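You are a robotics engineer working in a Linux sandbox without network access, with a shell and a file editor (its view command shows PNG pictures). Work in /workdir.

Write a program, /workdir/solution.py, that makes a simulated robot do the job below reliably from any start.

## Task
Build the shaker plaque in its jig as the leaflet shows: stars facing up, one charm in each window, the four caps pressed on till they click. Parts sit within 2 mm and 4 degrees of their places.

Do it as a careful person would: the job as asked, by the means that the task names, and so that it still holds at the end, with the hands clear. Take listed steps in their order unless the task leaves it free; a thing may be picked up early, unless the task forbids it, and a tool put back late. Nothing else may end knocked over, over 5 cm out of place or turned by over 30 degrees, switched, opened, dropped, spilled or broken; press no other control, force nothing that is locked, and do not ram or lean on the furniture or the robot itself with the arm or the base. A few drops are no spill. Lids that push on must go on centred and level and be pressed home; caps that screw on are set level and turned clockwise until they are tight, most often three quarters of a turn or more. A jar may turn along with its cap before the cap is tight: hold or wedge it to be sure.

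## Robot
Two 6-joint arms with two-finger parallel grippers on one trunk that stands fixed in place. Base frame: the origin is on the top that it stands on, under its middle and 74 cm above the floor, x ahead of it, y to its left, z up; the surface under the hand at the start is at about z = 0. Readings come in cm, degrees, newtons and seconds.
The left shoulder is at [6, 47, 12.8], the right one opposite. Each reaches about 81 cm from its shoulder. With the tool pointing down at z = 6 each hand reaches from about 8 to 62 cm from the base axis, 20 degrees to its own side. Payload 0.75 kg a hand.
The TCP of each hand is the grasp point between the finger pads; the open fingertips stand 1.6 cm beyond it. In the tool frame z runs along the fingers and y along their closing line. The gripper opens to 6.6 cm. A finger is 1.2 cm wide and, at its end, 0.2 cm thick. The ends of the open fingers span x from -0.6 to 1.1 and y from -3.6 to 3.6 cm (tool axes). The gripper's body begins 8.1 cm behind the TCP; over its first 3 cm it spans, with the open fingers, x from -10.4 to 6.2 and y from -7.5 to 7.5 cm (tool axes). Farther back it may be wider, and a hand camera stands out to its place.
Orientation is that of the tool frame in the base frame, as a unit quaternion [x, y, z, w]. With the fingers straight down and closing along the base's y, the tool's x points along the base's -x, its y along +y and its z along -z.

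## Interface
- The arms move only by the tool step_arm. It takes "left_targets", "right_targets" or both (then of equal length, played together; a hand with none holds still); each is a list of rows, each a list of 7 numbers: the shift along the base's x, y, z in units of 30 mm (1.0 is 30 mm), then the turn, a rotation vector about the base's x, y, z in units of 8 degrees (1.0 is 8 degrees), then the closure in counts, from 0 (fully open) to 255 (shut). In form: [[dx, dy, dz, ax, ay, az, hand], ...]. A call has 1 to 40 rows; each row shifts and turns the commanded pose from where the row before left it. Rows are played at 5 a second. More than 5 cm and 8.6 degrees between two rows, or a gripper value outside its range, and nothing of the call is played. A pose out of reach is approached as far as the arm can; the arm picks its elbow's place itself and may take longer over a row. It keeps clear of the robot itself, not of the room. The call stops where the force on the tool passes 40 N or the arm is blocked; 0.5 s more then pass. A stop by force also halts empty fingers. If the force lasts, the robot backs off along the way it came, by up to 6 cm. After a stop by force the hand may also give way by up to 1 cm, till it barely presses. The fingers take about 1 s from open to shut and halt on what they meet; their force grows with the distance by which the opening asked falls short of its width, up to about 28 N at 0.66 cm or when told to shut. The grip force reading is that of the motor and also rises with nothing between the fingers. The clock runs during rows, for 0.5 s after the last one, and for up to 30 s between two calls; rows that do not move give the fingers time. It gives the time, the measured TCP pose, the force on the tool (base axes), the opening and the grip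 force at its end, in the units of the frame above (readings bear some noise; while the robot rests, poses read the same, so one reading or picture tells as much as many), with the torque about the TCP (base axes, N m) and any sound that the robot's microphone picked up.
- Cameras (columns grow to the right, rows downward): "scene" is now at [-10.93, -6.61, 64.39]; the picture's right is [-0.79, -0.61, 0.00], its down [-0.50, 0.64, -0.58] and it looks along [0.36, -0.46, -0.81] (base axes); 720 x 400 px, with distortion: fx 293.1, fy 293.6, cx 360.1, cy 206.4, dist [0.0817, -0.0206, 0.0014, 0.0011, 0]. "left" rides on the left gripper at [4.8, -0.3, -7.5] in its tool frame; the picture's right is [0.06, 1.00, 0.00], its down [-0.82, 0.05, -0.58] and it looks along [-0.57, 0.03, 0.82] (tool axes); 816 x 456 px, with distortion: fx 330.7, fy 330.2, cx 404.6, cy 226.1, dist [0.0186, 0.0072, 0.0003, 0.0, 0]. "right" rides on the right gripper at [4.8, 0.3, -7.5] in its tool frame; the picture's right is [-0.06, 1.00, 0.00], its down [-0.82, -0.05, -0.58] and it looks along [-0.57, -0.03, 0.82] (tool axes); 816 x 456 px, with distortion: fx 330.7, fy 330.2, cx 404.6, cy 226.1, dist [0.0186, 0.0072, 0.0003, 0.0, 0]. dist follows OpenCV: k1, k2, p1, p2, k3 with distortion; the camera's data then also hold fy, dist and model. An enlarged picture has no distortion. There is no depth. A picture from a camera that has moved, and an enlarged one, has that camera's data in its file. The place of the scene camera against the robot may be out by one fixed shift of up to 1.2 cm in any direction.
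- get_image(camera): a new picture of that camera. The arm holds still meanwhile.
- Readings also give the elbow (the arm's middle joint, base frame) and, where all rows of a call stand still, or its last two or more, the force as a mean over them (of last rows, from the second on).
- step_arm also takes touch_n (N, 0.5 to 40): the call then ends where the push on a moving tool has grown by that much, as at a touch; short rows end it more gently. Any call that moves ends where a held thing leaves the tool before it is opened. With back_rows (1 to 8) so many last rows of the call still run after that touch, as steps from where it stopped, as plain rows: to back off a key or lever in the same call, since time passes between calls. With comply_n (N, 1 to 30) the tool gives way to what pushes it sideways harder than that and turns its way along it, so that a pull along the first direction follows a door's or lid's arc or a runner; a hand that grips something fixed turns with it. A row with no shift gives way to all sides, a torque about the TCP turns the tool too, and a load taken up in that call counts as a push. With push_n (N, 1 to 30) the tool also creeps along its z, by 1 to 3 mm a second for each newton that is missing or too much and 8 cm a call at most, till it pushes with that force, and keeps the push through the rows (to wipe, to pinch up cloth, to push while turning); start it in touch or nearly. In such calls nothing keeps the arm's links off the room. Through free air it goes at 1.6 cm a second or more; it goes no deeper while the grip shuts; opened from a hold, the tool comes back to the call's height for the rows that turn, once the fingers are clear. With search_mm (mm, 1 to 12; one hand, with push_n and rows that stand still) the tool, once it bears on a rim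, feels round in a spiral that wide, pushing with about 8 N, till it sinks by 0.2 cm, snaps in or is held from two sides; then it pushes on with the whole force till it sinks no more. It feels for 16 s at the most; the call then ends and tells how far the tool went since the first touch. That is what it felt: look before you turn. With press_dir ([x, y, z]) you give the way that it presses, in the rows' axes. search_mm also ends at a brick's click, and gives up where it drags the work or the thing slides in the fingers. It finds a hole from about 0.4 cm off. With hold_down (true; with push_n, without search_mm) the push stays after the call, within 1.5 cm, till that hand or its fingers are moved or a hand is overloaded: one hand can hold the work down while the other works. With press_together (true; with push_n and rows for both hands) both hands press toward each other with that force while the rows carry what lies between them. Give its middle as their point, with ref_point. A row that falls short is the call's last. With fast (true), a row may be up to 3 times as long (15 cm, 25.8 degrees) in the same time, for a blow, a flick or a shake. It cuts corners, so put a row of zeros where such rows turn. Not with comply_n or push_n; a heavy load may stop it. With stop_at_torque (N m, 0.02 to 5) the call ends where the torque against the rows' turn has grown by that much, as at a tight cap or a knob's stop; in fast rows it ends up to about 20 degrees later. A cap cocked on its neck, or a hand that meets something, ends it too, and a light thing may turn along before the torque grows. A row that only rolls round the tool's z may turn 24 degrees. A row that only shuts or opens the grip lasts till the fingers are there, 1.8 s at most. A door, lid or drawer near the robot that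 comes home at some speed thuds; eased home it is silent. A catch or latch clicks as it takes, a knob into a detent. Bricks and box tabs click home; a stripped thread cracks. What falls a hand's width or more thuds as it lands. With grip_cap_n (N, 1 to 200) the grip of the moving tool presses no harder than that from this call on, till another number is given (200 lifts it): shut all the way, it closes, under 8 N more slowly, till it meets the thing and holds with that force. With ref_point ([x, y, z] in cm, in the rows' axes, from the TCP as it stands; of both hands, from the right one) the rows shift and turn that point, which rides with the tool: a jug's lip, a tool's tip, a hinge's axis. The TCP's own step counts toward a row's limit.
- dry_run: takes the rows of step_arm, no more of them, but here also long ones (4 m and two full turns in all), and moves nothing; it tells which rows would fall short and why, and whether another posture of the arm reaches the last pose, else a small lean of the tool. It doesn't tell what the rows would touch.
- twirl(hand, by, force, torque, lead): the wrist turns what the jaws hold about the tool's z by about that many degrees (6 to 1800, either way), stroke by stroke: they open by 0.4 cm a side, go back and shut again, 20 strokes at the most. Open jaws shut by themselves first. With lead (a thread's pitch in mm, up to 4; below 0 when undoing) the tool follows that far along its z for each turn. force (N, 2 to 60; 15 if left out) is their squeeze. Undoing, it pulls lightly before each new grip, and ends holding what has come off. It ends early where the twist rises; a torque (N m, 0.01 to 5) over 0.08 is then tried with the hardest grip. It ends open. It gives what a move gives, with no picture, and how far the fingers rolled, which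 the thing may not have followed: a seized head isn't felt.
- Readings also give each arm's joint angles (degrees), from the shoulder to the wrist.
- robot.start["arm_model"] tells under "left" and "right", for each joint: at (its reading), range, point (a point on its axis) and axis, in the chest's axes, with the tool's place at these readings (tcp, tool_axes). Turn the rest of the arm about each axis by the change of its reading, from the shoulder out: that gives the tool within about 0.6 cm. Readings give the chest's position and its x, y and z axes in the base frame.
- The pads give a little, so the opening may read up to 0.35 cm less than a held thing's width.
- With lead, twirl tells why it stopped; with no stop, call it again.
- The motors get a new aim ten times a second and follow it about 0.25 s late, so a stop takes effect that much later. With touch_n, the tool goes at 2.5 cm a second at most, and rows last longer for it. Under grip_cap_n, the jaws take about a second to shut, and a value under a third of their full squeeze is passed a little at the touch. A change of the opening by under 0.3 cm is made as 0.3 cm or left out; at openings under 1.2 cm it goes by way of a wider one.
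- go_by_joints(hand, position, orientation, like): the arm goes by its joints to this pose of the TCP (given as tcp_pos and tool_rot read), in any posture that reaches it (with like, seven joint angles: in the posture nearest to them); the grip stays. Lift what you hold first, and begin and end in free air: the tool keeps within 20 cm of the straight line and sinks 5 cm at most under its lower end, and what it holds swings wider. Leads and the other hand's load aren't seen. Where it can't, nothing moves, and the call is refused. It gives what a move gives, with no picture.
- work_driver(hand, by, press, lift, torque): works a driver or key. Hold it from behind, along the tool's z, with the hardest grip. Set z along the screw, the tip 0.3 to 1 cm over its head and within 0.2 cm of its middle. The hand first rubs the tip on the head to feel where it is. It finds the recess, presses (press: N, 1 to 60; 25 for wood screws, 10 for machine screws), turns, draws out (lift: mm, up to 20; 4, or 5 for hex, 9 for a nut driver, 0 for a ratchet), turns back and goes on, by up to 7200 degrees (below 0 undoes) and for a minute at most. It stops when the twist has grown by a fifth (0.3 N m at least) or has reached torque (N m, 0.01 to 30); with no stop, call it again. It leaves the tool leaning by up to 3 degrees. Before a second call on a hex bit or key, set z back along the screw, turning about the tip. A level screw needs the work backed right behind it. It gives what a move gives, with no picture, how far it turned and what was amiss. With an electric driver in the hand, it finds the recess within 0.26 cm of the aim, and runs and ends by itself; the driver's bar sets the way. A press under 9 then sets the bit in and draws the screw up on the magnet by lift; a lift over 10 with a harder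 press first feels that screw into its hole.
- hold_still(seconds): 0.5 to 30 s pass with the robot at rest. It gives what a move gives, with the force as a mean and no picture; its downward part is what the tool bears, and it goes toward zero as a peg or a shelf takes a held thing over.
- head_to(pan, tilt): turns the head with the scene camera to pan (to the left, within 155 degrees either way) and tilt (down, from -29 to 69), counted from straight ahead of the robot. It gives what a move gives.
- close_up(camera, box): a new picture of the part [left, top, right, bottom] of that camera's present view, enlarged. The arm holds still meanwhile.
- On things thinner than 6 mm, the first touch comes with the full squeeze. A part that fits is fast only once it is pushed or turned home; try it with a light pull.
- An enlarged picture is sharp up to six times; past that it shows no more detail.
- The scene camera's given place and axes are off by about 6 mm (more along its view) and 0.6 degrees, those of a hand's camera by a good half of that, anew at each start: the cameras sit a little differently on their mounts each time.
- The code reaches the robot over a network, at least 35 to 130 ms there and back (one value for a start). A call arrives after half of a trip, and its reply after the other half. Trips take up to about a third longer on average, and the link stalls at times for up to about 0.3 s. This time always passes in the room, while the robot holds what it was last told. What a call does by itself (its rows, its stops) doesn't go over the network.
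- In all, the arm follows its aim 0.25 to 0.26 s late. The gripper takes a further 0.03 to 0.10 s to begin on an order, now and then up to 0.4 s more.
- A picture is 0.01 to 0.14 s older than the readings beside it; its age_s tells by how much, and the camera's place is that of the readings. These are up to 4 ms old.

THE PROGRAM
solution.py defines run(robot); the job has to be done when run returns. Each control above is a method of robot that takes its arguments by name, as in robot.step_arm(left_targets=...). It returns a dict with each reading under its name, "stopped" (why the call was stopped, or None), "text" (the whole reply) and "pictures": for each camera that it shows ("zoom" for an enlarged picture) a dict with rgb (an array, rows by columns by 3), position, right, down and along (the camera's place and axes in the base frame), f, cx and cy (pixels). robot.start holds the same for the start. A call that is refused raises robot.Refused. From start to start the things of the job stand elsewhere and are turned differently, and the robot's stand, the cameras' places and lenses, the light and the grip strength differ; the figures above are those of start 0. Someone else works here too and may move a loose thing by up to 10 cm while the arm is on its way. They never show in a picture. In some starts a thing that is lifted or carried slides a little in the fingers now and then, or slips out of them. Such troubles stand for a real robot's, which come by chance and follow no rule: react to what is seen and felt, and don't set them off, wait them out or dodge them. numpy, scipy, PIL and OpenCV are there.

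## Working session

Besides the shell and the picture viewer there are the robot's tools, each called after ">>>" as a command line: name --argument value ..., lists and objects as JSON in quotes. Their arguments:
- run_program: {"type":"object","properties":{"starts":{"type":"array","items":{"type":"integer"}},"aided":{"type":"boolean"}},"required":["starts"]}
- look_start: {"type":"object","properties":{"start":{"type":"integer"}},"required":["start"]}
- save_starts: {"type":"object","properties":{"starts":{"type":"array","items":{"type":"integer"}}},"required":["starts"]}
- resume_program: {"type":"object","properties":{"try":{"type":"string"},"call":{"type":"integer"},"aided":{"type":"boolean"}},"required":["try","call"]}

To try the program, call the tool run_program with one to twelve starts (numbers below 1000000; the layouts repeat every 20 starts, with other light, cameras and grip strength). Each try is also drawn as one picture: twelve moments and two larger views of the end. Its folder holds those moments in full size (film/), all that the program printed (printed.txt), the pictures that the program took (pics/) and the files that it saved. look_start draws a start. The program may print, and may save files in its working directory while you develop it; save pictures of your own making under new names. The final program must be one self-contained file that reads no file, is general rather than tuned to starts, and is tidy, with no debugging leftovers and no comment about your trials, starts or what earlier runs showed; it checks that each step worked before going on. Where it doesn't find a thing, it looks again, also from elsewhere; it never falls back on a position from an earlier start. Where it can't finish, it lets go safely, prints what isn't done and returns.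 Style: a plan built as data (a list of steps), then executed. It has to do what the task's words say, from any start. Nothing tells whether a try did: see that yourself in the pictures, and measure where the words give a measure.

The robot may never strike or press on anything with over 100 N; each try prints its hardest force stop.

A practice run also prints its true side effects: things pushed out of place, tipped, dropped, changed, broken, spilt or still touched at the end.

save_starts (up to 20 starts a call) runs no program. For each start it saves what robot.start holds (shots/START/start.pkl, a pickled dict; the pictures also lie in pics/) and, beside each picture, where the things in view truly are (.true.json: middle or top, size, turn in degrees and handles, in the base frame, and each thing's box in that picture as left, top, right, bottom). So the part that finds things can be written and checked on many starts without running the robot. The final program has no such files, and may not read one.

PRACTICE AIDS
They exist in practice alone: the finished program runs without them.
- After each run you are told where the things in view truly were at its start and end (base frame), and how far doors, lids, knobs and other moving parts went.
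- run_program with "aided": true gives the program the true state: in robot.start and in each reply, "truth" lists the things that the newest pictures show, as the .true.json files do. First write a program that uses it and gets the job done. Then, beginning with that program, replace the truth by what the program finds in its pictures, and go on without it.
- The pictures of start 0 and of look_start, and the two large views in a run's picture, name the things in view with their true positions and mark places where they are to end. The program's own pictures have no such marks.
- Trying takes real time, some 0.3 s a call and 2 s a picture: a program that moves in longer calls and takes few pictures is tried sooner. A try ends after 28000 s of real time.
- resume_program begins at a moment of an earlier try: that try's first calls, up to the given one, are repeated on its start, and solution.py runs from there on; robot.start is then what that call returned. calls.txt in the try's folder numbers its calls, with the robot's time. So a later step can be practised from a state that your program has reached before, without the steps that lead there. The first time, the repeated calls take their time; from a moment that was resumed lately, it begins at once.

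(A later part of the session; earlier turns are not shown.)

```bash
cd /workdir && ls && wc -l src/* && cat src/4_job.py
```

```text
build.sh
pics
runs
shots
solution.py
src
start0
work
  289 src/1_geometry.py
  356 src/2_vision.py
  350 src/3_arm.py
  781 src/4_job.py
 1776 total
# ---------------------------------------------------------------- the plaque in its jig

CHARMS = {STAR: -4, HEART: 0, DISC: 4}      # where each one's window is along the plaque
POST_PLAY = (-0.1, -0.05, 0, 0.05, 0.1)


class Plaque:
    """What has been built so far."""

    def __init__(self, jig):
        self.jig = self.back = jig
        self.layers = []
        self.caps = []

    @property
    def top(self):
        return BACK_TOP + sum(layer.height for layer in self.layers)

    def seat(self, layer):
        return self.back @ shift(z=seat_height(layer))

    def cap_seat(self, index):
        return self.back @ shift(*POSTS[index], self.top)

    def post_under(self, cap):
        """The index of the post that a cap sits on, or None."""
        if cap[2, 3] < POST_TOP - 0.2 and tilt_of(cap) < 15:
            return next((i for i in range(len(POSTS)) if distance(cap, self.cap_seat(i)) < 0.5), None)

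    def ground(self, points, margin=0.0):
        """The height of the table, the jig or the plaque under these points; margin widens all that stands up."""
        x, y = np.abs(apply(inverse(self.back), points)[:, :2]).T
        z = np.where((x < 10 + margin) & (y < 4 + margin), JIG_TOP, 0.0)
        z[(x < 8 + margin) & (y < 2.5 + margin)] = self.top
        if self.layers[-1:] in ([SPACER], [FRONT]):
            z[np.maximum(np.minimum(x, np.abs(x - 4)), y) < WINDOW / 2 - margin] -= self.layers[-1].height
        z[np.hypot(x - POSTS[-1, 0], y - POSTS[-1, 1]) < POST_RADIUS + margin] = POST_TOP
        for cap in self.caps:
            z[np.linalg.norm(points[:, :2] - cap[:2, 3], axis=1) < CAP.radius + margin] = self.top + CAP.height
        return z

    def clash(self, points):
        """How deep these points go into the table, the jig or the plaque."""
        return max((self.ground(points, 0.1) - points[:, 2]).max(), 0)

    def may_bear(self, part, place, slack):
        """Whether a loose part could lie like this."""
        middle = part.middle(place)[None]
        if middle[0, 2] < self.ground(middle, -0.5)[0] - slack:
            return False
        lowest = apply(place, part.corners())[:, 2].min()
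        return lowest > -slack and (part.is_layer or lowest < self.ground(middle, part.radius + 0.3)[0] + slack)

    def fit(self, views, guess, spread, reaches):
        """Fits the jig and the plaque's back, which has a little play in it."""
        def place(values):
            jig = guess @ twist(values[:6])
            return [jig, jig @ flat(values[6], values[7], 0, values[8])]

        shapes = [lambda eye: jig_edges(eye, self.top), lambda eye: post_edges(eye, self.top)]
        return fit_edges(views, shapes, place, np.r_[spread, 0.05, 0.05, 0.3], reaches)

    def seated_pose(self, layer, views):
        """Where a layer on the posts is, as these views show it."""
        fit = fit_pose(views, layer.edges, self.seat(layer), (0.2, 0.2, 0.1, 0.15, 0.15, 0.4),
                       (0.35, 0.22, 0.12, 0.06))
        note("seated", fit.agreement, fit.values)
        return fit.poses[0] if fit.agreement[0] > 0.5 else self.seat(layer)

    def post_tip(self, index, views):
        """The tip of a post, as a wide and an enlarged view show it."""
        post = self.seated_pose(FRONT, views) @ shift(*POSTS[index], -seat_height(FRONT))
        fit = fit_pose(views[1:], lambda eye: post_edges(eye, self.top, [(0, 0)]), post,
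                       (0.1, 0.1, 0.01, 0.01, 0.01, 0.01), (0.06, 0.04, 0.03),
                       [(x, y, 0, 0, 0, 0) for x in POST_PLAY for y in POST_PLAY])
        note("post", fit.agreement, fit.values)
        return (fit.poses[0] if fit.agreement[0] > 0.6 else post) @ shift(z=POST_TOP)

    def is_seated(self, layer, sighting):
        miss = gap(aligned(layer, sighting.place, self.seat(layer)), self.seat(layer))
        note("laid", miss)
        if np.abs(miss[:2]).max() > 0.5 or miss[2] > 0.25 or np.abs(miss[3:]).max() > 2:
            return False
        rims = apply(self.back, [(x, y, 0) for x in np.arange(-6, 6.1, 0.5) for y in (-2.05, 2.05)])
        note("tint", np.median(sighting.chart.values(sighting.chart.red, rims)))
        return layer is not PANE or np.median(sighting.chart.values(sighting.chart.red, rims)) < -0.02


def aligned(part, place, like):
    """The place, turned by one of the part's symmetries to come nearest to another pose."""
    turned = wrap(yaw_of(inverse(place) @ like))
    return place @ turn((0, 0, part.symmetry * round(turned / part.symmetry) if part.symmetry else turned))


def tumbles(part):
    """The ways in which a dropped part may have turned about its middle."""
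    if part.is_layer:
        turns = [(roll, pitch, 0) for roll in (0, -22, 22, -45, 45) for pitch in (0, -8, 8)]
    elif part is CAP:
        turns = [(0, 0, 0), (180, 0, 0)] + [tilt * heading(yaw) for tilt in (90, 140) for yaw in range(0, 360, 30)]
    else:
        turns = [(0, 0, 0)] + [22 * heading(yaw) for yaw in range(0, 360, 45)]
    return [shift(z=part.height / 2) @ turn(vector) @ shift(z=-part.height / 2) for vector in turns]


# ---------------------------------------------------------------- grips

@dataclass(eq=False)
class Grip:
    """A way to hold a part."""
    width: float
    hand: np.ndarray    # the hand's pose in the part's axes
    cost: float = 0.0
    slack: float = 0.35     # how much narrower the part may turn out to be

    @property
    def opening(self):
        return min(self.width + 1.6, FULL_OPENING)


def tip_drop(lean):
    """How far the lower corner of a leaning fingertip lies under its middle."""
    return 0.5 * abs(np.sin(np.radians(lean)))


LEANS = (0, 10, 20, 30, 42, -10, -20, -30)
SETTING_LEANS = range(-24, 49, 6)
ROUND = range(0, 360, 15)
ACROSS = [Grip(5.0, pointing_down((0, 0, 0.05), yaw)) for yaw in (0, 180)]
GRIPS = {
    BOARD: ACROSS,
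    SPACER: [Grip(4.8, pointing_down((0, 0, 0.4), yaw, lean)) for yaw in (-90, 90) for lean in (0, -10, -20)],
    PANE: ACROSS,
    FRONT: ACROSS,
    STAR: [Grip(2.25, pointing_down(0.165 * heading(yaw + 90) + 0.55 * UP, yaw + flip, lean))
           for yaw in range(0, 360, 72) for flip in (0, 180) for lean in LEANS],
    HEART: [Grip(2.08, pointing_down((0, 0, 0.55), yaw, lean)) for yaw in (0, 180) for lean in LEANS]
           + [Grip(2.3, pointing_down((0, 0.4, 0.55), yaw, lean), 60) for yaw in (-90, 90) for lean in LEANS],
    DISC: [Grip(2.3, pointing_down((0, 0, 0.55), yaw, lean)) for yaw in ROUND for lean in LEANS],
    CAP: [Grip(1.44, pointing_down((0, 0, depth + tip_drop(lean)), yaw, lean), cost)
          for yaw in ROUND for lean in LEANS for depth, cost in ((0.15, 0), (0.55, 50))],
}
GRIPPER_BODY = np.array([(x, side * y, z) for side in (-1, 1)
                         for x, y, z in ((0, 7.5, -9.7), (-10.4, 3, -9.7), (6.2, 3, -9.7), (0, 5.8, -5))])
FINGER_ROOM = np.array([(x, y, 0) for x in np.linspace(-1.1, 0.9, 6) for y in np.linspace(0.3, 2, 6)])


def is_toppled(place):
    return tilt_of(place) > 50


def toppled_grips(place):
    """Grips on a cap that is not upright; the cheap ones lean so that the wrist can then stand it up."""
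    middle = apply(place, (0, 0, 0.55))
    to_top = np.degrees(np.arctan2(place[1, 2], place[0, 2]))
    grips = []
    for yaw, lean in product(ROUND, LEANS):
        hand = inverse(place) @ pointing_down(middle, to_top + yaw, lean) @ shift(z=0.3)
        width = np.ptp(apply(inverse(hand), CAP.corners())[:, 1])
        tilt = min(tilt_of(pointing_down(middle, 0, other) @ inverse(hand)) for other in SETTING_LEANS)
        grips.append(Grip(1.7, hand, 6 * max(tilt, 20) + 300 * max(width - 2 * CAP.radius, 0), slack=0.7))
    return grips


def gripper_points(width, opening):
    """Points of the gripper's body, and of the space that the fingers sweep between these openings."""
    finger = np.array([(x, y, -h) for h in (0, 0.4, 0.8, 1.3, 2, 3, 4)
                       for x in np.linspace(-0.5 - 0.4 * h, 0.5 + 0.19 * h, 5)
                       for y in np.linspace(width / 2 + 0.11 * h, opening / 2 + 0.2 + 0.46 * h, 5)])
    return np.vstack([finger, finger * (1, -1, 1), GRIPPER_BODY])


@dataclass
class Sighting:
    """A part as the hand camera saw it, with a chart of what else lies round it."""
    place: np.ndarray
    views: list = None
    chart: Chart = None
    clutter: np.ndarray = None

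    def crowding(self, hand, width):
        """The share of the room for the fingers that other things take up."""
        if self.chart is None:
            return 0.0
        finger = FINGER_ROOM + (0, width / 2, 0)
        return self.chart.values(self.clutter, apply(hand, np.vstack([finger, finger * (1, -1, 1)]))).mean()


@dataclass
class Load:
    """A part in the fingers."""
    part: Part
    grip: Grip
    held: np.ndarray        # its pose in the hand's frame
    origin: np.ndarray      # where it was picked up


# ---------------------------------------------------------------- the job

TRAVEL_HEIGHT = 8.0
CARRY_HEIGHT = POST_TOP + 1.5
PARKED = pointing_down((29, -46, 29), 0)
CALIBRATION_POSES = (   # where the fingertips are from the jig's middle; the hand's yaw and lean
    ((0, -7, 15), 90, 0), ((0, -6, 8), 90, 0), ((3, -6, 10), 130, 0), ((-3, -3, 10), 45, 0), ((0, 0, 9), 0, 0),
    ((-4, 0, 14), 0, 15), ((0, 7, 9), -70, 0),
)
LOOKOUTS = ((28, -30, 90), (24, -24, 0), (28, -45, 0), (22, -14, 90), (34, -12, 45), (18, -26, 90), (32, -40, -45),
            (34, -18, 170), (30, -12, -70))
OTHER_HEIGHTS = (0.0, 0.7, 1.5, 2.3, 3.2, 4.0, 4.7)
CAP_AIMS = ((-0.07, 0), (-0.17, 0), (-0.08, 0.1), (-0.08, -0.1), (0.04, 0))    # along and across the arm
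ATTEMPTS = 12


def viewpoint(part, place, yaw):
    """A hand pose from which the camera sees the whole of a long part."""
    behind = -((apply(place, part.corners()) - place[:3, 3]) @ heading(yaw)).min()
    height = max(TRAVEL_HEIGHT, place[2, 3] + 6)
    return pointing_down(place[:3, 3] * (1, 1, 0) - max(behind - 3.8, 0) * heading(yaw) + height * UP, yaw)


class Job:
    def __init__(self, robot):
        self.robot = robot
        self.arm = Arm(robot, "right")
        self.room = self.plaque = None
        self.leads = {}         # for each part, the places at which it may lie
        self.load = None
        self.blocked = []       # hand poses at which the fingers came down on something
        self.clicks_before = 0
        self.upset = False      # a step broke off, and the hand is not yet empty and clear

    # -- getting ready

    def clear_view(self):
        """Takes the left arm away if it reaches over the table, and parks the right one."""
        left = Arm(self.robot, "left")
        left.read(self.arm.reply)
        if left.tool[1, 3] < 30:
            left.swing_aside()
        if left.tool[1, 3] < 30:
            raise Setback("the left arm is in the way")
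        self.park()

    def park(self):
        self.arm.travel(PARKED, 16, speed=16)

    def survey(self):
        views = head_views(self.robot)
        self.room = Room(views)
        self.plaque = Plaque(self.room.jig)
        for part in GRIPS:
            self.leads[part] = self.spot(views, part, len(POSTS) if part is CAP else 1)

    def calibrate(self):
        arm, jig = self.arm, self.plaque.jig
        for offset, yaw, lean in CALIBRATION_POSES:
            arm.travel(pointing_down(jig[:3, 3] + offset, yaw, lean), TRAVEL_HEIGHT)
            view = arm.look(find_fingers=True)
            chart = Chart([view], jig[:2, 3] - 16, jig[:2, 3] + 16, JIG_TOP, 5)
            _, guess = chart.find(JIG, yaw_of(jig) + np.arange(-10, 11, 2))[0]
            fit = self.plaque.fit([view], guess, (0.7, 0.7, 0.7, 3, 3, 3), (1.2, 0.8, 0.5, 0.3, 0.15, 0.1))
            note("calib", fit.agreement, gap(fit.poses[0], jig), fit.values[6:], arm.finger_match)
            if fit.agreement[0] > 0.5:
                arm.calibrate(view.joints, fit.poses[0], jig, np.linalg.inv(fit.information)[:6, :6])
        note("errors", arm.errors)
        if len(arm.sightings) < 5 or arm.finger_match < 0.6:
            raise Setback("the hand camera does not make out the jig and the fingers")

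    # -- looking at parts

    def lookalikes(self, chart, part):
        """A mask of the cells taken up by known things that could pass for a loose part."""
        mask = np.zeros(chart.seen.shape, bool)
        if part is CAP:
            for place in self.plaque.caps:
                mask |= chart.shadow(CAP, place, 0.3)
            for place in [] if self.plaque.layers else self.leads[STAR]:
                mask |= chart.shadow(STAR, place, 0.3)
        return mask

    def spot(self, views, part, count):
        """The places at which a part most likely shows in these views of the table."""
        chart = table_chart(views, part)
        found = chart.find(part, count=count, ignore=self.room.big_things(chart) | self.lookalikes(chart, part))
        note("spot", part.name, [(round(s, 2), T[:2, 3].round(1).tolist(), round(yaw_of(T))) for s, T in found])
        likely = max(0.12 if part.is_layer else 0.3, 0.5 * found[0][0])
        return [place for score, place in found if score > likely]

    def measure(self, part, guess):
        """Looks for a part near a place from where the hand is. Returns a Sighting, or None."""
        arm, plaque = self.arm, self.plaque
        wide = arm.look()
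        reach = part.radius + (4 if part.is_layer else 3)

        def by_colour(z):
            chart = Chart([wide], guess[:2, 3] - reach, guess[:2, 3] + reach, z + part.height,
                          6 if part.is_layer else 16)
            return chart, *chart.find(part, ignore=self.lookalikes(chart, part))[0]

        def by_edges(starts, spread):
            fits = [fit_pose(views[-1:], part.edges, T, spread, (0.5, 0.3, 0.15, 0.08, 0.04)) for T in starts]
            return [fit for fit in fits if plaque.may_bear(part, fit.poses[0], 0.4)
                    and (part.is_layer or chart.coverage(part, fit.poses[0], self.lookalikes(chart, part)) > 0.45)]

        def convinces(fit):
            # From above, a toppled cap looks much like an upright one.
            in_doubt = part is CAP and not is_toppled(fit.poses[0]) and plaque.post_under(fit.poses[0]) is None
            return fit.agreement[0] > (0.9 if in_doubt else 0.76)

        chart, score, seen = by_colour(guess[2, 3])
        if score < (0.05 if part.is_layer else 0.15):
            return None
        views = [wide] if part.is_layer else [wide, arm.zoom(wide, apply(seen, part.corners() * 1.8))]
        seats = [shift(z=0.1) @ plaque.cap_seat(i) for i in range(len(POSTS)) if part is CAP]
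        plain = by_edges([seen, guess] + [T for T in seats if distance(T, seen) < 1.5], (0.3, 0.3, 0.165, 0.3, 0.3, 4))
        fits = list(filter(convinces, plain))
        if not fits:
            places = [by_colour(z)[2] for z in OTHER_HEIGHTS]
< truncated lines 333-487 >
... 25):
                raise Setback(f"the {part.name} has moved")
            hand = shift(*moved) @ hand if part is CAP else place @ grip.hand
        if grip in ACROSS:
            hand = shift(z=-np.clip(hand[2, 3] - self.plaque.ground(hand[None, :3, 3], 1.5)[0] - 0.1, 0, 0.3)) @ hand
        hand = shift(z=min(self.plaque.clash(apply(hand, gripper_points(grip.width, grip.opening))), 0.2)) @ hand
        arm.set_opening(grip.opening)
        self.blocked.append(hand)
        arm.settle(arm.over(hand, 0.9 if part is SPACER or is_toppled(place) else 0.6), 0.1, 3 * part.is_layer)
        if arm.sink_to(hand[2, 3]) > 0.3:
            raise Setback(f"the fingers do not get down beside the {part.name}")
        note("at grip", gap(arm.hand, hand), arm.force)
        arm.set_opening(0, 6)
        note("shut", arm.opening, arm.squeeze, gap(arm.hand, hand))
        if not -grip.slack < arm.opening + 0.1 - grip.width < 0.35:
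            raise Setback(f"the fingers did not take hold of the {part.name}")
        self.blocked.pop()
        held = inverse(arm.hand) @ place
        held[1, 3] = inverse(grip.hand)[1, 3]
        self.load = Load(part, grip, held, self.leads[part].pop(0))
        lowest = apply(place, part.corners())[:, 2].min()
        arm.rise(arm.goal[2, 3] + max(CARRY_HEIGHT - lowest, 1.5), speed=6)

    def carry(self, place, height, yaw):
        """Brings the load over a place. Returns the place, turned so that the hand's yaw comes near this one."""
        arm, load = self.arm, self.load
        points = gripper_points(load.grip.width, load.grip.width + 1.2)

        def cost(place):
            hand = place @ inverse(load.held)
            return abs(wrap(arm.yaw_at(hand) - yaw)) + self.risk(hand, points if load.part is CAP else GRIPPER_BODY)

        places = sorted((place @ turn((0, 0, angle)) for angle in range(0, 360, load.part.symmetry or 15)), key=cost)
        place = next((T for T in places if arm.may_go(T @ inverse(load.held))), None)
        if place is None:
            raise Setback(f"the {load.part.name} cannot be placed from this grip")
        arm.travel(shift(z=height) @ place @ inverse(load.held), arm.goal[2, 3])
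        self.in_hand()
        return place

    def line_up(self, place, clearance, tolerance):
        """Holds the load still over a place, and makes sure that it has not slid meanwhile."""
        arm, load = self.arm, self.load
        for _ in range(4):
            if tilt_of(arm.hand @ load.held) > 20:
                break
            arm.settle(arm.over(place @ inverse(load.held), clearance), tolerance, 7 * load.part.is_layer)
            if self.in_hand() < tolerance + 0.03:
                return
        raise Setback(f"the {load.part.name} does not hold steady in the fingers")

    def lower(self, z):
        """Sinks until the load's underside is at this height. Returns how far above it the load stays."""
        arm = self.arm
        return arm.sink_to(arm.hand[2, 3] + z - (arm.hand @ self.load.held)[2, 3])

    def release(self, place, room, height):
        """Lets go of the load at a place, at first opening by this much only, and rises to a height."""
        arm, load = self.arm, self.load
        self.load = None
        self.leads[load.part].insert(0, place)
        arm.set_opening(load.grip.width + room, 5)
        arm.rise(height, speed=6)
        arm.set_opening(FULL_OPENING)

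    def set_down(self):
        """Puts a layer back, and a small part on the bare table, as upright as the wrist allows."""
        arm, load = self.arm, self.load
        points = gripper_points(load.grip.width, load.grip.opening)
        if load.part.is_layer:
            place = aligned(load.part, level(load.origin), arm.hand @ load.held)
            if distance(place, self.plaque.jig) < 8:
                place = flat(*place[:2, 3], POST_TOP, yaw_of(place))
            hand = shift(z=0.05) @ place @ inverse(load.held)
        else:
            bulk = np.vstack([points, apply(load.held, load.part.corners())])
            hands = [pointing_down(self.room.spare_place(), yaw, lean) for yaw in ROUND for lean in SETTING_LEANS]
            hands = [shift(z=0.1 - apply(T, bulk)[:, 2].min()) @ T for T in hands]
            hands.sort(key=lambda T: 5 * tilt_of(T @ load.held) + tilt_of(T @ FLIP) + self.risk(T, points)
                       + 0.2 * abs(arm.yaw_at(T) - arm.yaw_at(arm.goal)))
            hand = next(filter(arm.may_go, hands), hands[0])
        note("set down", hand[:3, 3], arm.yaw_at(hand), tilt_of(hand @ FLIP), tilt_of(hand @ load.held))
        arm.rise(CARRY_HEIGHT + 1.5, speed=4)
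        arm.travel(shift(z=2) @ hand, CARRY_HEIGHT + 1.5)
        try:
            arm.settle(arm.over(hand, 0.5), 0.25)
            arm.sink_to(hand[2, 3])
        finally:
            self.release(hand @ load.held if load.part.is_layer else shift(*hand[:2, 3]), 1.6, TRAVEL_HEIGHT)

    def recover(self):
        """Sets down what the fingers hold, and lifts the open hand clear."""
        arm, load = self.arm, self.load
        arm.play([arm.aim] * 3)
        if load and arm.opening > 0.7:
            self.set_down()
        elif load:
            place = level(arm.hand @ load.held)
            below = self.plaque.ground(place[None, :3, 3], 1.5 if load.part.is_layer else 0)[0]
            place[2, 3] = min(place[2, 3], POST_TOP) if below and load.part.is_layer else below
            self.leads[load.part].insert(0, place)
            self.load = None
        if arm.closure == SHUT and arm.opening > 0.1:
            arm.set_opening(arm.opening + 1.0)
        arm.rise(TRAVEL_HEIGHT)
        arm.set_opening(FULL_OPENING)

    # -- the leaflet's steps

    def lay(self, layer):
        """Threads a layer onto the posts, unless it has fallen into place."""
        arm, plaque = self.arm, self.plaque
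        yaw = 0 if layer is SPACER else 90
        self.look_at_posts(yaw)
        sighting = self.find(layer)
        if not plaque.is_seated(layer, sighting):
            self.pick(layer, sighting)
            self.thread(yaw)
            arm.travel(viewpoint(layer, plaque.seat(layer), yaw), TRAVEL_HEIGHT)
            if not plaque.is_seated(layer, self.look_again(layer)):
                raise Setback(f"the {layer.name} does not lie flat")
        plaque.layers.append(layer)

    def thread(self, yaw):
        arm, load = self.arm, self.load
        layer, seat = load.part, self.plaque.seat(load.part)
        entry = self.carry(self.plaque.back @ shift(z=POST_TOP - 0.1), 1.3, yaw)
        self.line_up(entry, 0.45, 0.06)
        short = self.lower(entry[2, 3] - 0.35)
        note("entered", short, gap(arm.hand @ load.held, entry), arm.force)
        if short > 0.3:
            raise Setback(f"the {layer.name} did not go over the posts")
        fingertips = inverse(load.held)[2, 3]
        lowest = seat[2, 3] + max(0.05 - fingertips, 0.1)
        arm.move(shift(z=lowest - entry[2, 3]) @ entry @ inverse(load.held), speed=2.5)
        self.in_hand()
        miss = gap(aligned(layer, arm.hand @ load.held, seat), seat)
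        note("down", miss, arm.force)
        if np.abs(miss[:2]).max() > 0.4 or miss[2] > 0.9 or np.abs(miss[3:]).max() > 3:
            raise Setback(f"the {layer.name} did not slide down the posts")
        self.release(seat, 1.2, TRAVEL_HEIGHT)

    def put_in(self, charm):
        """Puts a charm into the middle of its window."""
        window = self.plaque.seat(SPACER) @ shift(CHARMS[charm])
        sighting = self.find(charm)
        if distance(sighting.place, window) > 2 or sighting.place[2, 3] > self.plaque.top - 0.2:
            self.pick(charm, sighting)
            self.drop_into(window)
            sighting = self.look_again(charm)
        for _ in range(5):
            window = self.plaque.seated_pose(SPACER, sighting.views) @ shift(CHARMS[charm])
            place, window = sighting.place, aligned(charm, window, sighting.place)
            miss = gap(place, window)
            note("placed", miss, truth_near(place, "charm"))
            if np.linalg.norm(miss[:2]) > 2 or miss[2] > SPACER.height - 0.2:
                raise Setback(f"the {charm.name} is not in its window")
            lies_flat = miss[2] < 0.3 and tilt_of(place) < 8
            if lies_flat and np.linalg.norm(miss[:2]) < 0.16 and abs(miss[5]) < 3:
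                return
            self.slide(charm, place, window)
            sighting = self.look_again(charm)
        if not lies_flat:
            raise Setback(f"the {charm.name} does not lie flat in its window")
        print(f"The {charm.name} lies in its window, but off the middle.")

    def check_charms(self):
        """Makes sure that all charms still lie in their windows before these are covered."""
        for charm in CHARMS:
            self.arm.travel(viewpoint(SPACER, self.plaque.seat(SPACER), 90), TRAVEL_HEIGHT)
            window = self.plaque.seat(SPACER) @ shift(CHARMS[charm])
            sighting = self.measure(charm, self.leads[charm][0])
            if sighting is None or distance(sighting.place, window) > 0.3 or tilt_of(sighting.place) > 8:
                self.put_in(charm)

    def drop_into(self, window):
        arm, load = self.arm, self.load
        place = self.carry(window, 3.6, arm.yaw_at(arm.goal))
        views = self.look_past_load(apply(window, raised(rectangle(7, 7), SPACER.height)))
        place = self.plaque.seated_pose(SPACER, views) @ inverse(self.plaque.seat(SPACER)) @ place
        fingertips = inverse(load.held)[2, 3] - tip_drop(tilt_of(load.held @ FLIP))
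        over = shift(z=SPACER.height + 0.15 - fingertips) @ place
        for tolerance in (0.08, 0.1, 0.12, np.inf):
            self.line_up(over, 0.65, 0.06)
            short = self.lower(over[2, 3])
            note("at window", gap(arm.hand @ load.held, place), arm.force)
            if distance(arm.hand @ load.held, place) < tolerance and short > -2 * tolerance:
                break
            arm.sink(-1.1)
        self.release(place, 0.45, self.plaque.top + 3)

    def slide(self, charm, place, target):
        """Slides a charm to a target with the shut fingertips on its top."""
        arm = self.arm
        top = apply(place, (0, 0, charm.height))
        turning = np.clip(wrap(yaw_of(target) - yaw_of(place)), -60, 60)
        hand = pointing_down(top + (0, 0, tip_drop(tilt_of(place))), arm.kinematics.bearing(top) - turning / 2)
        arm.travel(shift(z=2.5) @ hand, TRAVEL_HEIGHT)
        arm.set_opening(0, 6)
        arm.settle(arm.over(hand, 0.5), 0.12)
        arm.sink_to(hand[2, 3] - 0.15)
        arm.sink(PUSH[0])
        arm.drag(flat(*target[:2, 3], 0, turning) @ shift(*-charm.middle(place)[:2]))
        arm.sink(-1)
        self.leads[charm][0] = target
        arm.rise(self.plaque.top + 3)
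        arm.set_opening(FULL_OPENING)

    def cap_post(self, index):
        """Puts a cap on a post and presses it home."""
        plaque = self.plaque
        sighting = self.find(CAP)
        if plaque.post_under(sighting.place) != index:
            self.pick(CAP, self.stand_up(sighting))
            self.fit_cap(index)
            sighting = self.look_again(CAP)
            if plaque.post_under(sighting.place) != index:
                raise Setback("the cap did not stay on the post")
        self.press_home(flat(*sighting.place[:2, 3], plaque.top, 0))
        plaque.caps.append(self.leads[CAP].pop(0))
        self.clicks_before = self.arm.clicks

    def stand_up(self, sighting):
        """Stands a toppled cap on its open end."""
        for _ in range(5):
            if not is_toppled(sighting.place):
                return sighting
            self.pick(CAP, sighting)
            self.set_down()
            sighting = self.find(CAP)
        raise Setback("the cap does not stand up")

    def fit_cap(self, index):
        arm, load, plaque = self.arm, self.load, self.plaque
        for along, across in CAP_AIMS:
            tip = self.carry(plaque.back @ shift(*POSTS[index], POST_TOP), 3.2, arm.yaw_at(arm.goal))
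            views = self.look_past_load(apply(tip, raised(circle(0.8), -0.3)))
            entry = aligned(CAP, plaque.post_tip(index, views), tip)
            bearing = arm.kinematics.bearing(entry[:3, 3])
            self.line_up(shift(*along * heading(bearing) + across * heading(bearing + 90)) @ entry, 0.4, 0.035)
            short = self.lower(entry[2, 3] - 0.35)
            note("entered", short, gap(arm.hand @ load.held, entry), arm.force, truth_near(entry))
            if short < 0.2 and self.in_hand() < 0.15:
                break
            arm.sink(-1.2)
        else:
            raise Setback("the cap did not go over the post")
        self.clicks_before = arm.clicks
        arm.press((5, 10))
        self.release(entry @ shift(z=plaque.top + 0.15 - POST_TOP), 1.2, TRAVEL_HEIGHT)

    def press_home(self, place):
        """Presses a cap with the shut fingers until it clicks."""
        arm = self.arm
        if arm.clicks == self.clicks_before:
            top = pointing_down(apply(place, (0, 0, CAP.height + 0.2)), arm.yaw_at(arm.goal))
            arm.travel(shift(z=1.5) @ top, TRAVEL_HEIGHT)
            arm.set_opening(0, 6)
            arm.settle(arm.over(top, 0.4), 0.12)
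            arm.sink(0.45)
            arm.press((8, 14, 19, 23, 27, 31, 35))
            arm.rise(TRAVEL_HEIGHT)
            arm.set_opening(FULL_OPENING)
        note("cap", arm.clicks - self.clicks_before, truth_near(place))
        if arm.clicks == self.clicks_before:
            raise Setback("the cap did not click")

    # -- running the plan

    def attempt(self, step, arguments):
        """Carries out a step, starting it anew after a setback. Returns whether it is done."""
        for _ in range(ATTEMPTS):
            try:
                if self.upset:
                    self.recover()
                self.upset = False
                step(self, *arguments)
                return True
            except (Setback, self.robot.Refused) as trouble:
                print(f"Setback: {trouble}")
                note("SETBACK", trouble)
                self.upset = True
        return False


PUSH = [0.2]
PLAN = [
    ("clear the view", Job.clear_view),
    ("survey the table", Job.survey),
    ("calibrate the arm", Job.calibrate),
    ("lay the starry board", Job.lay, BOARD),
    ("lay the spacer frame", Job.lay, SPACER),
    *[(f"put in the {charm.name}", Job.put_in, charm) for charm in CHARMS],
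    ("check the charms", Job.check_charms),
    ("lay the clear pane", Job.lay, PANE),
    ("lay the front frame", Job.lay, FRONT),
    *[(f"press on cap {index + 1}", Job.cap_post, index) for index in range(len(POSTS))],
]


def run(robot):
    job = Job(robot)
    for index, (_, step, *arguments) in enumerate(PLAN):
        if not job.attempt(step, arguments):
            print("Not done: " + "; ".join(name for name, *_ in PLAN[index:]) + ".")
            break
    else:
        print("The plaque is built.")
    job.attempt(Job.park, ())
```

```bash
cd /workdir && cat src/3_arm.py
```

```text
# ---------------------------------------------------------------- the arm

JOINTS = [0, 1, 3, 4, 5, 6]     # waist, shoulder, elbow, forearm roll, wrist pitch, wrist roll
CAMERA_MOUNT = twist((4.795, 0.288, -7.491, -26.875, -28.52, 90.212))
HAND_IN_TOOL = shift(0.33, 0, 1.6)
FULL_OPENING, SHUT = 6.6, 255
SAG = np.array([0, 0.5, -0.2, 0, 0.7, 0])
RUN_UP = np.array([0.8, 1.9, 1.3, 1.4, -3.2, 1.2])
STICTION = np.array([0.12, 0, 0.33, 0.18, -0.29, 0.12])
STIFFNESS = np.array([43, 265, 227, 10, 37, 10])      # N m per radian
ASIDE = np.array([4, 22, 24, 0, 100, 4])
ELBOW_ROOM = 5.5        # how far the elbow may lean out to the side, where the wall is
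ERROR_SPREAD = np.r_[1.5, 1.5, 0.5, 0.5, 0.5, 1.0, np.full(6, 2.5), 0.12, 0.12, 0.12, 0.5, 0.5, 0.5]


class Kinematics:
    def __init__(self, start, side):
        model, chest = start["arm_model"][side], np.array(start["chest position"])
        self.points = np.array(model["point"])[JOINTS] + chest
        self.axes = unit(np.array(model["axis"])[JOINTS])
        self.home = np.array(model["at"])[JOINTS]
        self.low, self.high = np.array(model["range"])[JOINTS].T
        self.tool = pose(squared_up(model["tool_axes"]).T, model["tcp"] + chest)
        self.shoulder = self.points[1]

    def chain(self, joints):
        T, points, axes = np.eye(4), [], []
        for point, axis, angle in zip(self.points, self.axes, joints - self.home):
            points.append(apply(T, point))
            axes.append(T[:3, :3] @ axis)
            T = T @ shift(*point) @ turn(axis * angle) @ shift(*-point)
        return np.array(points), np.array(axes), T @ self.tool

    def forward(self, joints):
        return self.chain(joints)[2]

    def solve(self, target, joints):
        joints = np.array(joints, float)
        for _ in range(40):
            points, axes, tool = self.chain(joints)
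            slopes = np.vstack([np.radians(np.cross(axes, tool[:3, 3] - points)).T, axes.T])
            step = np.linalg.solve(slopes.T @ slopes + 1e-4 * np.eye(6), slopes.T @ gap(target, tool))
            joints += step * min(1, 12 / (np.abs(step).max() + 1e-9))
            if np.abs(step).max() < 1e-3:
                break
        return joints

    def bearing(self, position):
        x, y = position[:2] - self.shoulder[:2]
        return np.degrees(np.arctan2(y, x))

    def radius(self, position):
        return np.linalg.norm(position[:2] - self.shoulder[:2])


class Arm:
    """Moves the hand to true poses: it corrects for the readings' errors and for the joints' lag."""

    def __init__(self, robot, side):
        self.robot, self.side = robot, side
        self.kinematics = Kinematics(robot.start, side)
        self.errors = np.zeros(18)      # pose of the arm's foot, joint offsets, pose of the camera
        self.hand_in_camera = inverse(CAMERA_MOUNT) @ HAND_IN_TOOL
        self.finger_match = 0.0
        self.camera_biases = []
        self.sightings = []
        self.nudge = np.zeros(6)        # a correction that the next row takes along
        self.closure = 0.0
        self.clicks = 0
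        self.read(robot.start)
        self.aim = self.joints

    def read(self, reply):
        side = self.side
        self.reply = reply
        self.tool = pose(Rotation.from_quat(reply[side + "_tool_rot"]).as_matrix(), reply[side + "_tcp_pos"])
        self.joints = self.kinematics.solve(self.tool, np.array(reply[side + "_joint angles"])[JOINTS])
        self.opening = reply[side + "_gripper_width"]
        self.squeeze = reply[side + "_grasp_force"]
        self.force = np.array(reply[side + "_ft_force"])
        self.clicks += any(sound in str(reply.get("heard")) for sound in ("snap", "click"))

    # -- the calibrated model

    def camera_at(self, joints, errors=None):
        errors = self.errors if errors is None else errors
        foot = shift(*self.kinematics.shoulder)
        return (foot @ twist(errors[:6]) @ inverse(foot) @ self.kinematics.forward(joints + errors[6:12])
                @ CAMERA_MOUNT @ twist(errors[12:]))

    def hand_at(self, joints):
        return self.camera_at(joints) @ self.hand_in_camera

    @property
    def hand(self):
        return self.hand_at(self.joints)

    @property
    def goal(self):
        """Where the hand was last sent."""
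        return self.hand_at(self.aim)

    def yaw_at(self, hand):
        """The hand's yaw, counted so that the wrist does not pass its stop."""
        bearing = self.kinematics.bearing(hand[:3, 3])
        return bearing + wrap(np.degrees(np.arctan2(-hand[0, 1], hand[1, 1])) - bearing)

    def joints_for(self, hand, near=None):
        if near is None:
            bearing = self.kinematics.bearing(hand[:3, 3])
            near = np.array([bearing, 5, 100, 0, 70, bearing - self.yaw_at(hand)])
            near[[0, 5]] *= self.kinematics.axes[0, 2], 1
        foot = shift(*self.kinematics.shoulder)
        tool = (foot @ inverse(twist(self.errors[:6])) @ inverse(foot) @ hand
                @ inverse(CAMERA_MOUNT @ twist(self.errors[12:]) @ self.hand_in_camera))
        return self.kinematics.solve(tool, near + self.errors[6:12]) - self.errors[6:12]

    def elbow_is_clear(self, hand):
        elbow = self.kinematics.chain(self.joints_for(hand))[0][2]
        return abs(elbow[1]) < abs(self.kinematics.shoulder[1]) + ELBOW_ROOM

    def reaches(self, hand, least_bend=33):
        joints = self.joints_for(hand)
        return ((joints > self.kinematics.low + 6).all() and (joints < self.kinematics.high - 6).all()
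                and joints[2] > least_bend and joints[4] > 12 and self.elbow_is_clear(hand)
                and np.abs(gap(self.hand_at(joints), hand)).max() < 0.05)

    def calibrate(self, joints, seen, known, covariance):
        """Takes in that a thing whose pose is known was seen at another pose from these joint angles."""
        doubt = covariance + np.diag(np.square([0.015] * 3 + [0.05] * 3))
        weights = np.linalg.cholesky(np.linalg.inv(doubt)).T
        self.sightings.append((joints, inverse(self.camera_at(joints)) @ seen, known, weights))
        mount = gap(inverse(CAMERA_MOUNT) @ HAND_IN_TOOL @ inverse(self.hand_in_camera))

        def misfit(errors):
            misses = [w @ gap(inverse(T) @ self.camera_at(q, errors) @ local) for q, local, T, w in self.sightings]
            return np.concatenate(misses + [(errors - np.r_[np.zeros(12), mount]) / ERROR_SPREAD])

        self.errors = least_squares(misfit, self.errors, loss="soft_l1", f_scale=2, diff_step=None).x

    # -- moving

    def rows(self, aims, closures):
        tools = [self.kinematics.forward(aim - SAG) for aim in [self.aim, *aims]]
        steps = np.array([gap(b, a) for a, b in zip(tools, tools[1:])])
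        steps[0] += self.nudge
        return np.c_[steps / (3, 3, 3, 8, 8, 8), closures].tolist()

    def play(self, aims, closures=None):
        """Sends joint aims as rows."""
        closures = [self.closure] * len(aims) if closures is None else closures
        for first in range(0, len(aims), 40):
            rows = self.rows(aims[first:first + 40], closures[first:first + 40])
            self.read(self.robot.step_arm(**{self.side + "_targets": rows}))
            short = re.search(r"out of reach.*?row (\d+)", self.reply["text"])
            last = first + (int(short.group(1)) if short else len(rows)) - 1
            self.aim, self.closure, self.nudge = np.array(aims[last]), closures[last], np.zeros(6)
            if self.reply["stopped"]:
                self.aim, self.nudge = self.joints, gap(self.kinematics.forward(self.joints - SAG), self.tool)
                raise Setback(f"the arm stopped: {self.reply['stopped']}")
            if short:
                raise Setback("the arm cannot reach that far")

    def swing_aside(self):
        """Raises the outstretched arm and swings it to the front; from straight, its elbow may not bend."""
        self.aim = np.array(self.reply[self.side + "_joint angles"])[JOINTS]
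        raised_up = np.r_[self.aim[0], ASIDE[1:5], self.aim[5]]
        self.play([*np.linspace(self.aim, raised_up, 16)[1:], *np.linspace(raised_up, ASIDE, 24), ASIDE])

    def lifted(self, hand, z=0.0):
        """The pose at least this high, moved towards the middle of the arm's range if it is out of reach."""
        hand = shift(z=max(z - hand[2, 3], 0)) @ hand
        outward = heading(self.kinematics.bearing(hand[:3, 3]))
        while not 30 < (radius := self.kinematics.radius(hand[:3, 3])) < 45 and not self.reaches(hand, 28):
            hand = shift(*outward * np.sign(38 - radius)) @ hand
        return hand

    def may_go(self, hand):
        """Whether the arm reaches a pose from above and stays clear of the robot, with some room to spare."""
        if not self.reaches(hand) or not self.elbow_is_clear(shift(z=8) @ hand):
            return False
        inward = shift(*-0.6 * heading(self.kinematics.bearing(hand[:3, 3])))
        way = self.way(self.goal, self.lifted(hand, hand[2, 3] + 8), 100, 200) + [inward @ hand]
        rows = self.rows([self.joints_for(T) for T in way], [self.closure] * len(way))
        text = self.robot.dry_run(**{self.side + "_targets": rows})["text"]
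        if "fall short" in text: note("   dry", len(rows), text)
        return "fall short" not in text or f"row {len(rows)}" not in text

    def way(self, start, end, speed, spin=35.0):
        """Hand poses, a row apart, with a gentle start and stop, in a straight line that bends round the arm's foot."""
        ends = start[:3, 3], end[:3, 3]
        yaws = self.yaw_at(start), self.yaw_at(end)
        leans = [gap(inverse(pointing_down(T[:3, 3], yaw)) @ T)[3:] for T, yaw in zip((start, end), yaws)]
        seconds = max(np.linalg.norm(ends[1] - ends[0]) / speed,
                      (abs(yaws[1] - yaws[0]) + np.linalg.norm(leans[1] - leans[0])) / spin)
        count = int(seconds * 5 * 1.25) + 2
        pace = np.minimum(np.minimum(np.arange(count) + 0.5, np.arange(count)[::-1] + 0.5), max(count / 6, 0.5))
        nearest = min(24, *map(self.kinematics.radius, ends))
        poses = []
        for share in np.cumsum(pace) / pace.sum():
            position, yaw, lean = (a + share * (b - a) for a, b in (ends, yaws, leans))
            position += max(nearest - self.kinematics.radius(position), 0) * heading(self.kinematics.bearing(position))
            poses.append(pointing_down(position, yaw) @ turn(lean))
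        return poses

    def move(self, *targets, speed=12.0):
        joints, start, aims = self.aim, self.goal, []
        for target in targets:
            for hand in self.way(start, target, speed):
                joints = self.joints_for(hand, joints)
                aims.append(joints)
            start = target
        self.play(aims + aims[-1:] * 2)

    def rise(self, z, speed=8.0):
        if self.goal[2, 3] < z - 0.1:
            self.move(self.lifted(self.goal, z), speed=speed)

    def travel(self, target, height, speed=12.0):
        """Goes to a pose, crossing the table no lower than this height."""
        start, stops = self.goal, []
        if distance(start, target) > 1.5 or abs(self.yaw_at(start) - self.yaw_at(target)) > 10:
            stops = [self.lifted(T, height) for T in (start, target) if T[2, 3] < height - 0.2]
        self.move(*stops, target, speed=speed)
        if np.linalg.norm(gap(self.hand, target)[:3]) > 3:
            self.aim = self.joints
            raise Setback("the arm did not get there")

    def off_course(self, target, span=0.0):
        """How far sinking would take the hand past a pose, and points that far along the hand's x."""
        probes = np.array([(-span, 0, 0), (span, 0, 0)])
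        misses = apply(self.hand, probes) - apply(target, probes)
        slope = self.shoulder_slope()[:3]
        return np.linalg.norm(misses - misses[:, 2:] * slope / slope[2], axis=1).max()

    def settle(self, target, tolerance, span=0.0, tries=14):
        """Brings the hand onto a pose in free air, ready to sink from there.

        The joints stick, so each try comes in from above and from the same side, leaves all joints but
        the shoulder free of strain, and corrects the miss of the try before. The first try stays higher.
        """
        run_up = [STICTION - RUN_UP * share for share in np.r_[0.5, 1, 1, np.linspace(0.88, 0, 8), 0]]
        for attempt in range(tries):
            goal = target if attempt or abs(self.hand[2, 3] - target[2, 3]) < 0.3 else shift(z=0.8) @ target
            joints = self.joints_for(goal, self.joints)
            self.play([joints + offset for offset in run_up + [0, 0]])
            miss, off = gap(self.hand, goal), self.off_course(goal, span)
            note("   try", miss, off)
            if np.abs(miss).max() > 4 or (miss[2] > 0.15 and self.force[2] > 6):
                raise Setback("something is in the way of the hand")
            level = abs(miss[2]) + span * np.radians(np.linalg.norm(miss[3:5])) < 0.18
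            if goal is target and level and off < tolerance * (1 + attempt / tries):
                return
            self.nudge = gap(self.kinematics.forward(joints), self.tool) * max(0.75 ** attempt, 0.4)
        if off > 4 * tolerance or abs(miss[2]) > 0.5:
            raise Setback("the hand did not line up")

    def sink(self, depth):
        """Lowers the hand by the shoulder alone, so that the other joints stay where they stick."""
        step = np.eye(6)[1] * depth / -self.shoulder_slope()[2]
        count = max(int(abs(depth) / 0.08), 2)
        self.play([self.aim + step * share for share in np.r_[np.arange(1, count + 1) / count, 1]])

    def shoulder_slope(self, joints=None):
        joints = self.joints if joints is None else joints
        return gap(self.hand_at(joints + np.eye(6)[1]), self.hand_at(joints))

    def over(self, target, height):
        """The pose from which sinking by this height leads onto the target."""
        joints = self.joints_for(target)
        return self.hand_at(joints + np.eye(6)[1] * height / self.shoulder_slope(joints)[2])

    def sink_to(self, z):
        """Sinks to a height without forcing the way, and returns how far above it the hand stays."""
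        force = self.force[2]
        for most in (2.0, 0.2):
            if self.hand[2, 3] - z > 0.06 and self.force[2] < force + 5:
                self.sink(min(self.hand[2, 3] - z, most))
        return self.hand[2, 3] - z

    def press(self, forces):
        """Pushes straight down with these forces in turn until something clicks, then eases off."""
        points, axes, _ = self.kinematics.chain(self.joints + self.errors[6:12])
        levers = np.cross(axes, self.hand[:3, 3] - points)[:, 2] / 100
        rest, per_newton, clicks = self.aim, np.degrees(-levers / STIFFNESS), self.clicks
        for force in forces:
            self.play([rest + per_newton * force] * 3)
            note("   press", force, self.hand[:3, 3], self.force, self.clicks)
            if self.clicks > clicks or self.force[2] > 34:
                break
        self.play([rest + per_newton * force * share for share in (0.7, 0.4, 0.15, 0.15)])

    def drag(self, change):
        """Slides the fingertips, which bear lightly on something, by this level change of pose."""
        level = np.array([1, 1, 0, 0, 0, 1])
        start, goal, rest = self.hand, self.goal, self.aim
        wanted, asked = gap(change @ start, start) * level, np.zeros(6)

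        def aim_at(offset):
            return self.joints_for(shift(*offset[:3]) @ pose(turn(offset[3:])[:3, :3] @ goal[:3, :3], goal[:3, 3]), rest)

        for _ in range(12):
            left = wanted - gap(self.hand, start) * level
            note("   drag", left, asked, self.force, self.hand[2, 3])
            if np.linalg.norm(left[:2]) < 0.05 and abs(left[5]) < 1:
                break
            asked += left * min(0.7, 0.35 / (np.linalg.norm(left[:2]) + 1e-6), 12 / (abs(left[5]) + 1e-6))
            if np.linalg.norm(asked[:2] - wanted[:2] + left[:2]) > 1.5:
                break
            self.play([aim_at(asked)] * 2)
        self.play([aim_at(gap(self.hand, start) * level)] * 2)

    def set_opening(self, opening, rows=3):
        closure = SHUT * (1 - np.clip(opening, 0, FULL_OPENING) / FULL_OPENING)
        closures = list(np.linspace(self.closure, closure, rows + 1)[1:]) + [closure]
        self.play([self.aim] * len(closures), closures)

    # -- looking

    def find_fingers(self, view):
        """Learns where the fully open fingers are in front of the camera, if this view is the best so far."""
        starts = [None] + [(x, y, z, 0, 0, 0) for x in (-0.6, 0.6) for y in (-0.6, 0.6) for z in (-0.6, 0.6)]
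        fit = fit_pose([view], lambda eye: finger_edges(eye, FULL_OPENING),
                       view.pose @ inverse(CAMERA_MOUNT) @ HAND_IN_TOOL, [0.5] * 3 + [0.3] * 3,
                       (1.0, 0.7, 0.4, 0.2, 0.1, 0.06), starts)
        if fit.agreement[0] > self.finger_match:
            self.finger_match, self.hand_in_camera = fit.agreement[0], inverse(view.pose) @ fit.poses[0]

    def view(self, picture, find_fingers=False):
        tool = camera_pose(picture) @ inverse(CAMERA_MOUNT)
        self.camera_biases.append(gap(self.tool, tool))
        bias = np.median(self.camera_biases, axis=0)
        tool = pose(turn(bias[3:])[:3, :3] @ tool[:3, :3], tool[:3, 3] + bias[:3])
        joints = self.kinematics.solve(tool, self.joints)
        view = View(picture, self.camera_at(joints))
        if find_fingers:
            self.find_fingers(view)
        view.joints, view.hand = joints, self.hand_at(joints)
        for hull in FINGER_HULLS:
            for side in (1, -1):
                view.cover(apply(view.hand, (hull + (0, self.opening / 2, 0)) * (1, side, 1)), 0.08)
        return view

    def look(self, find_fingers=False):
        return self.view(self.robot.get_image(camera=self.side)["pictures"][self.side], find_fingers)

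    def zoom(self, wide, points):
        return self.view(self.robot.close_up(camera=self.side, box=wide.box(points))["pictures"]["zoom"])
```

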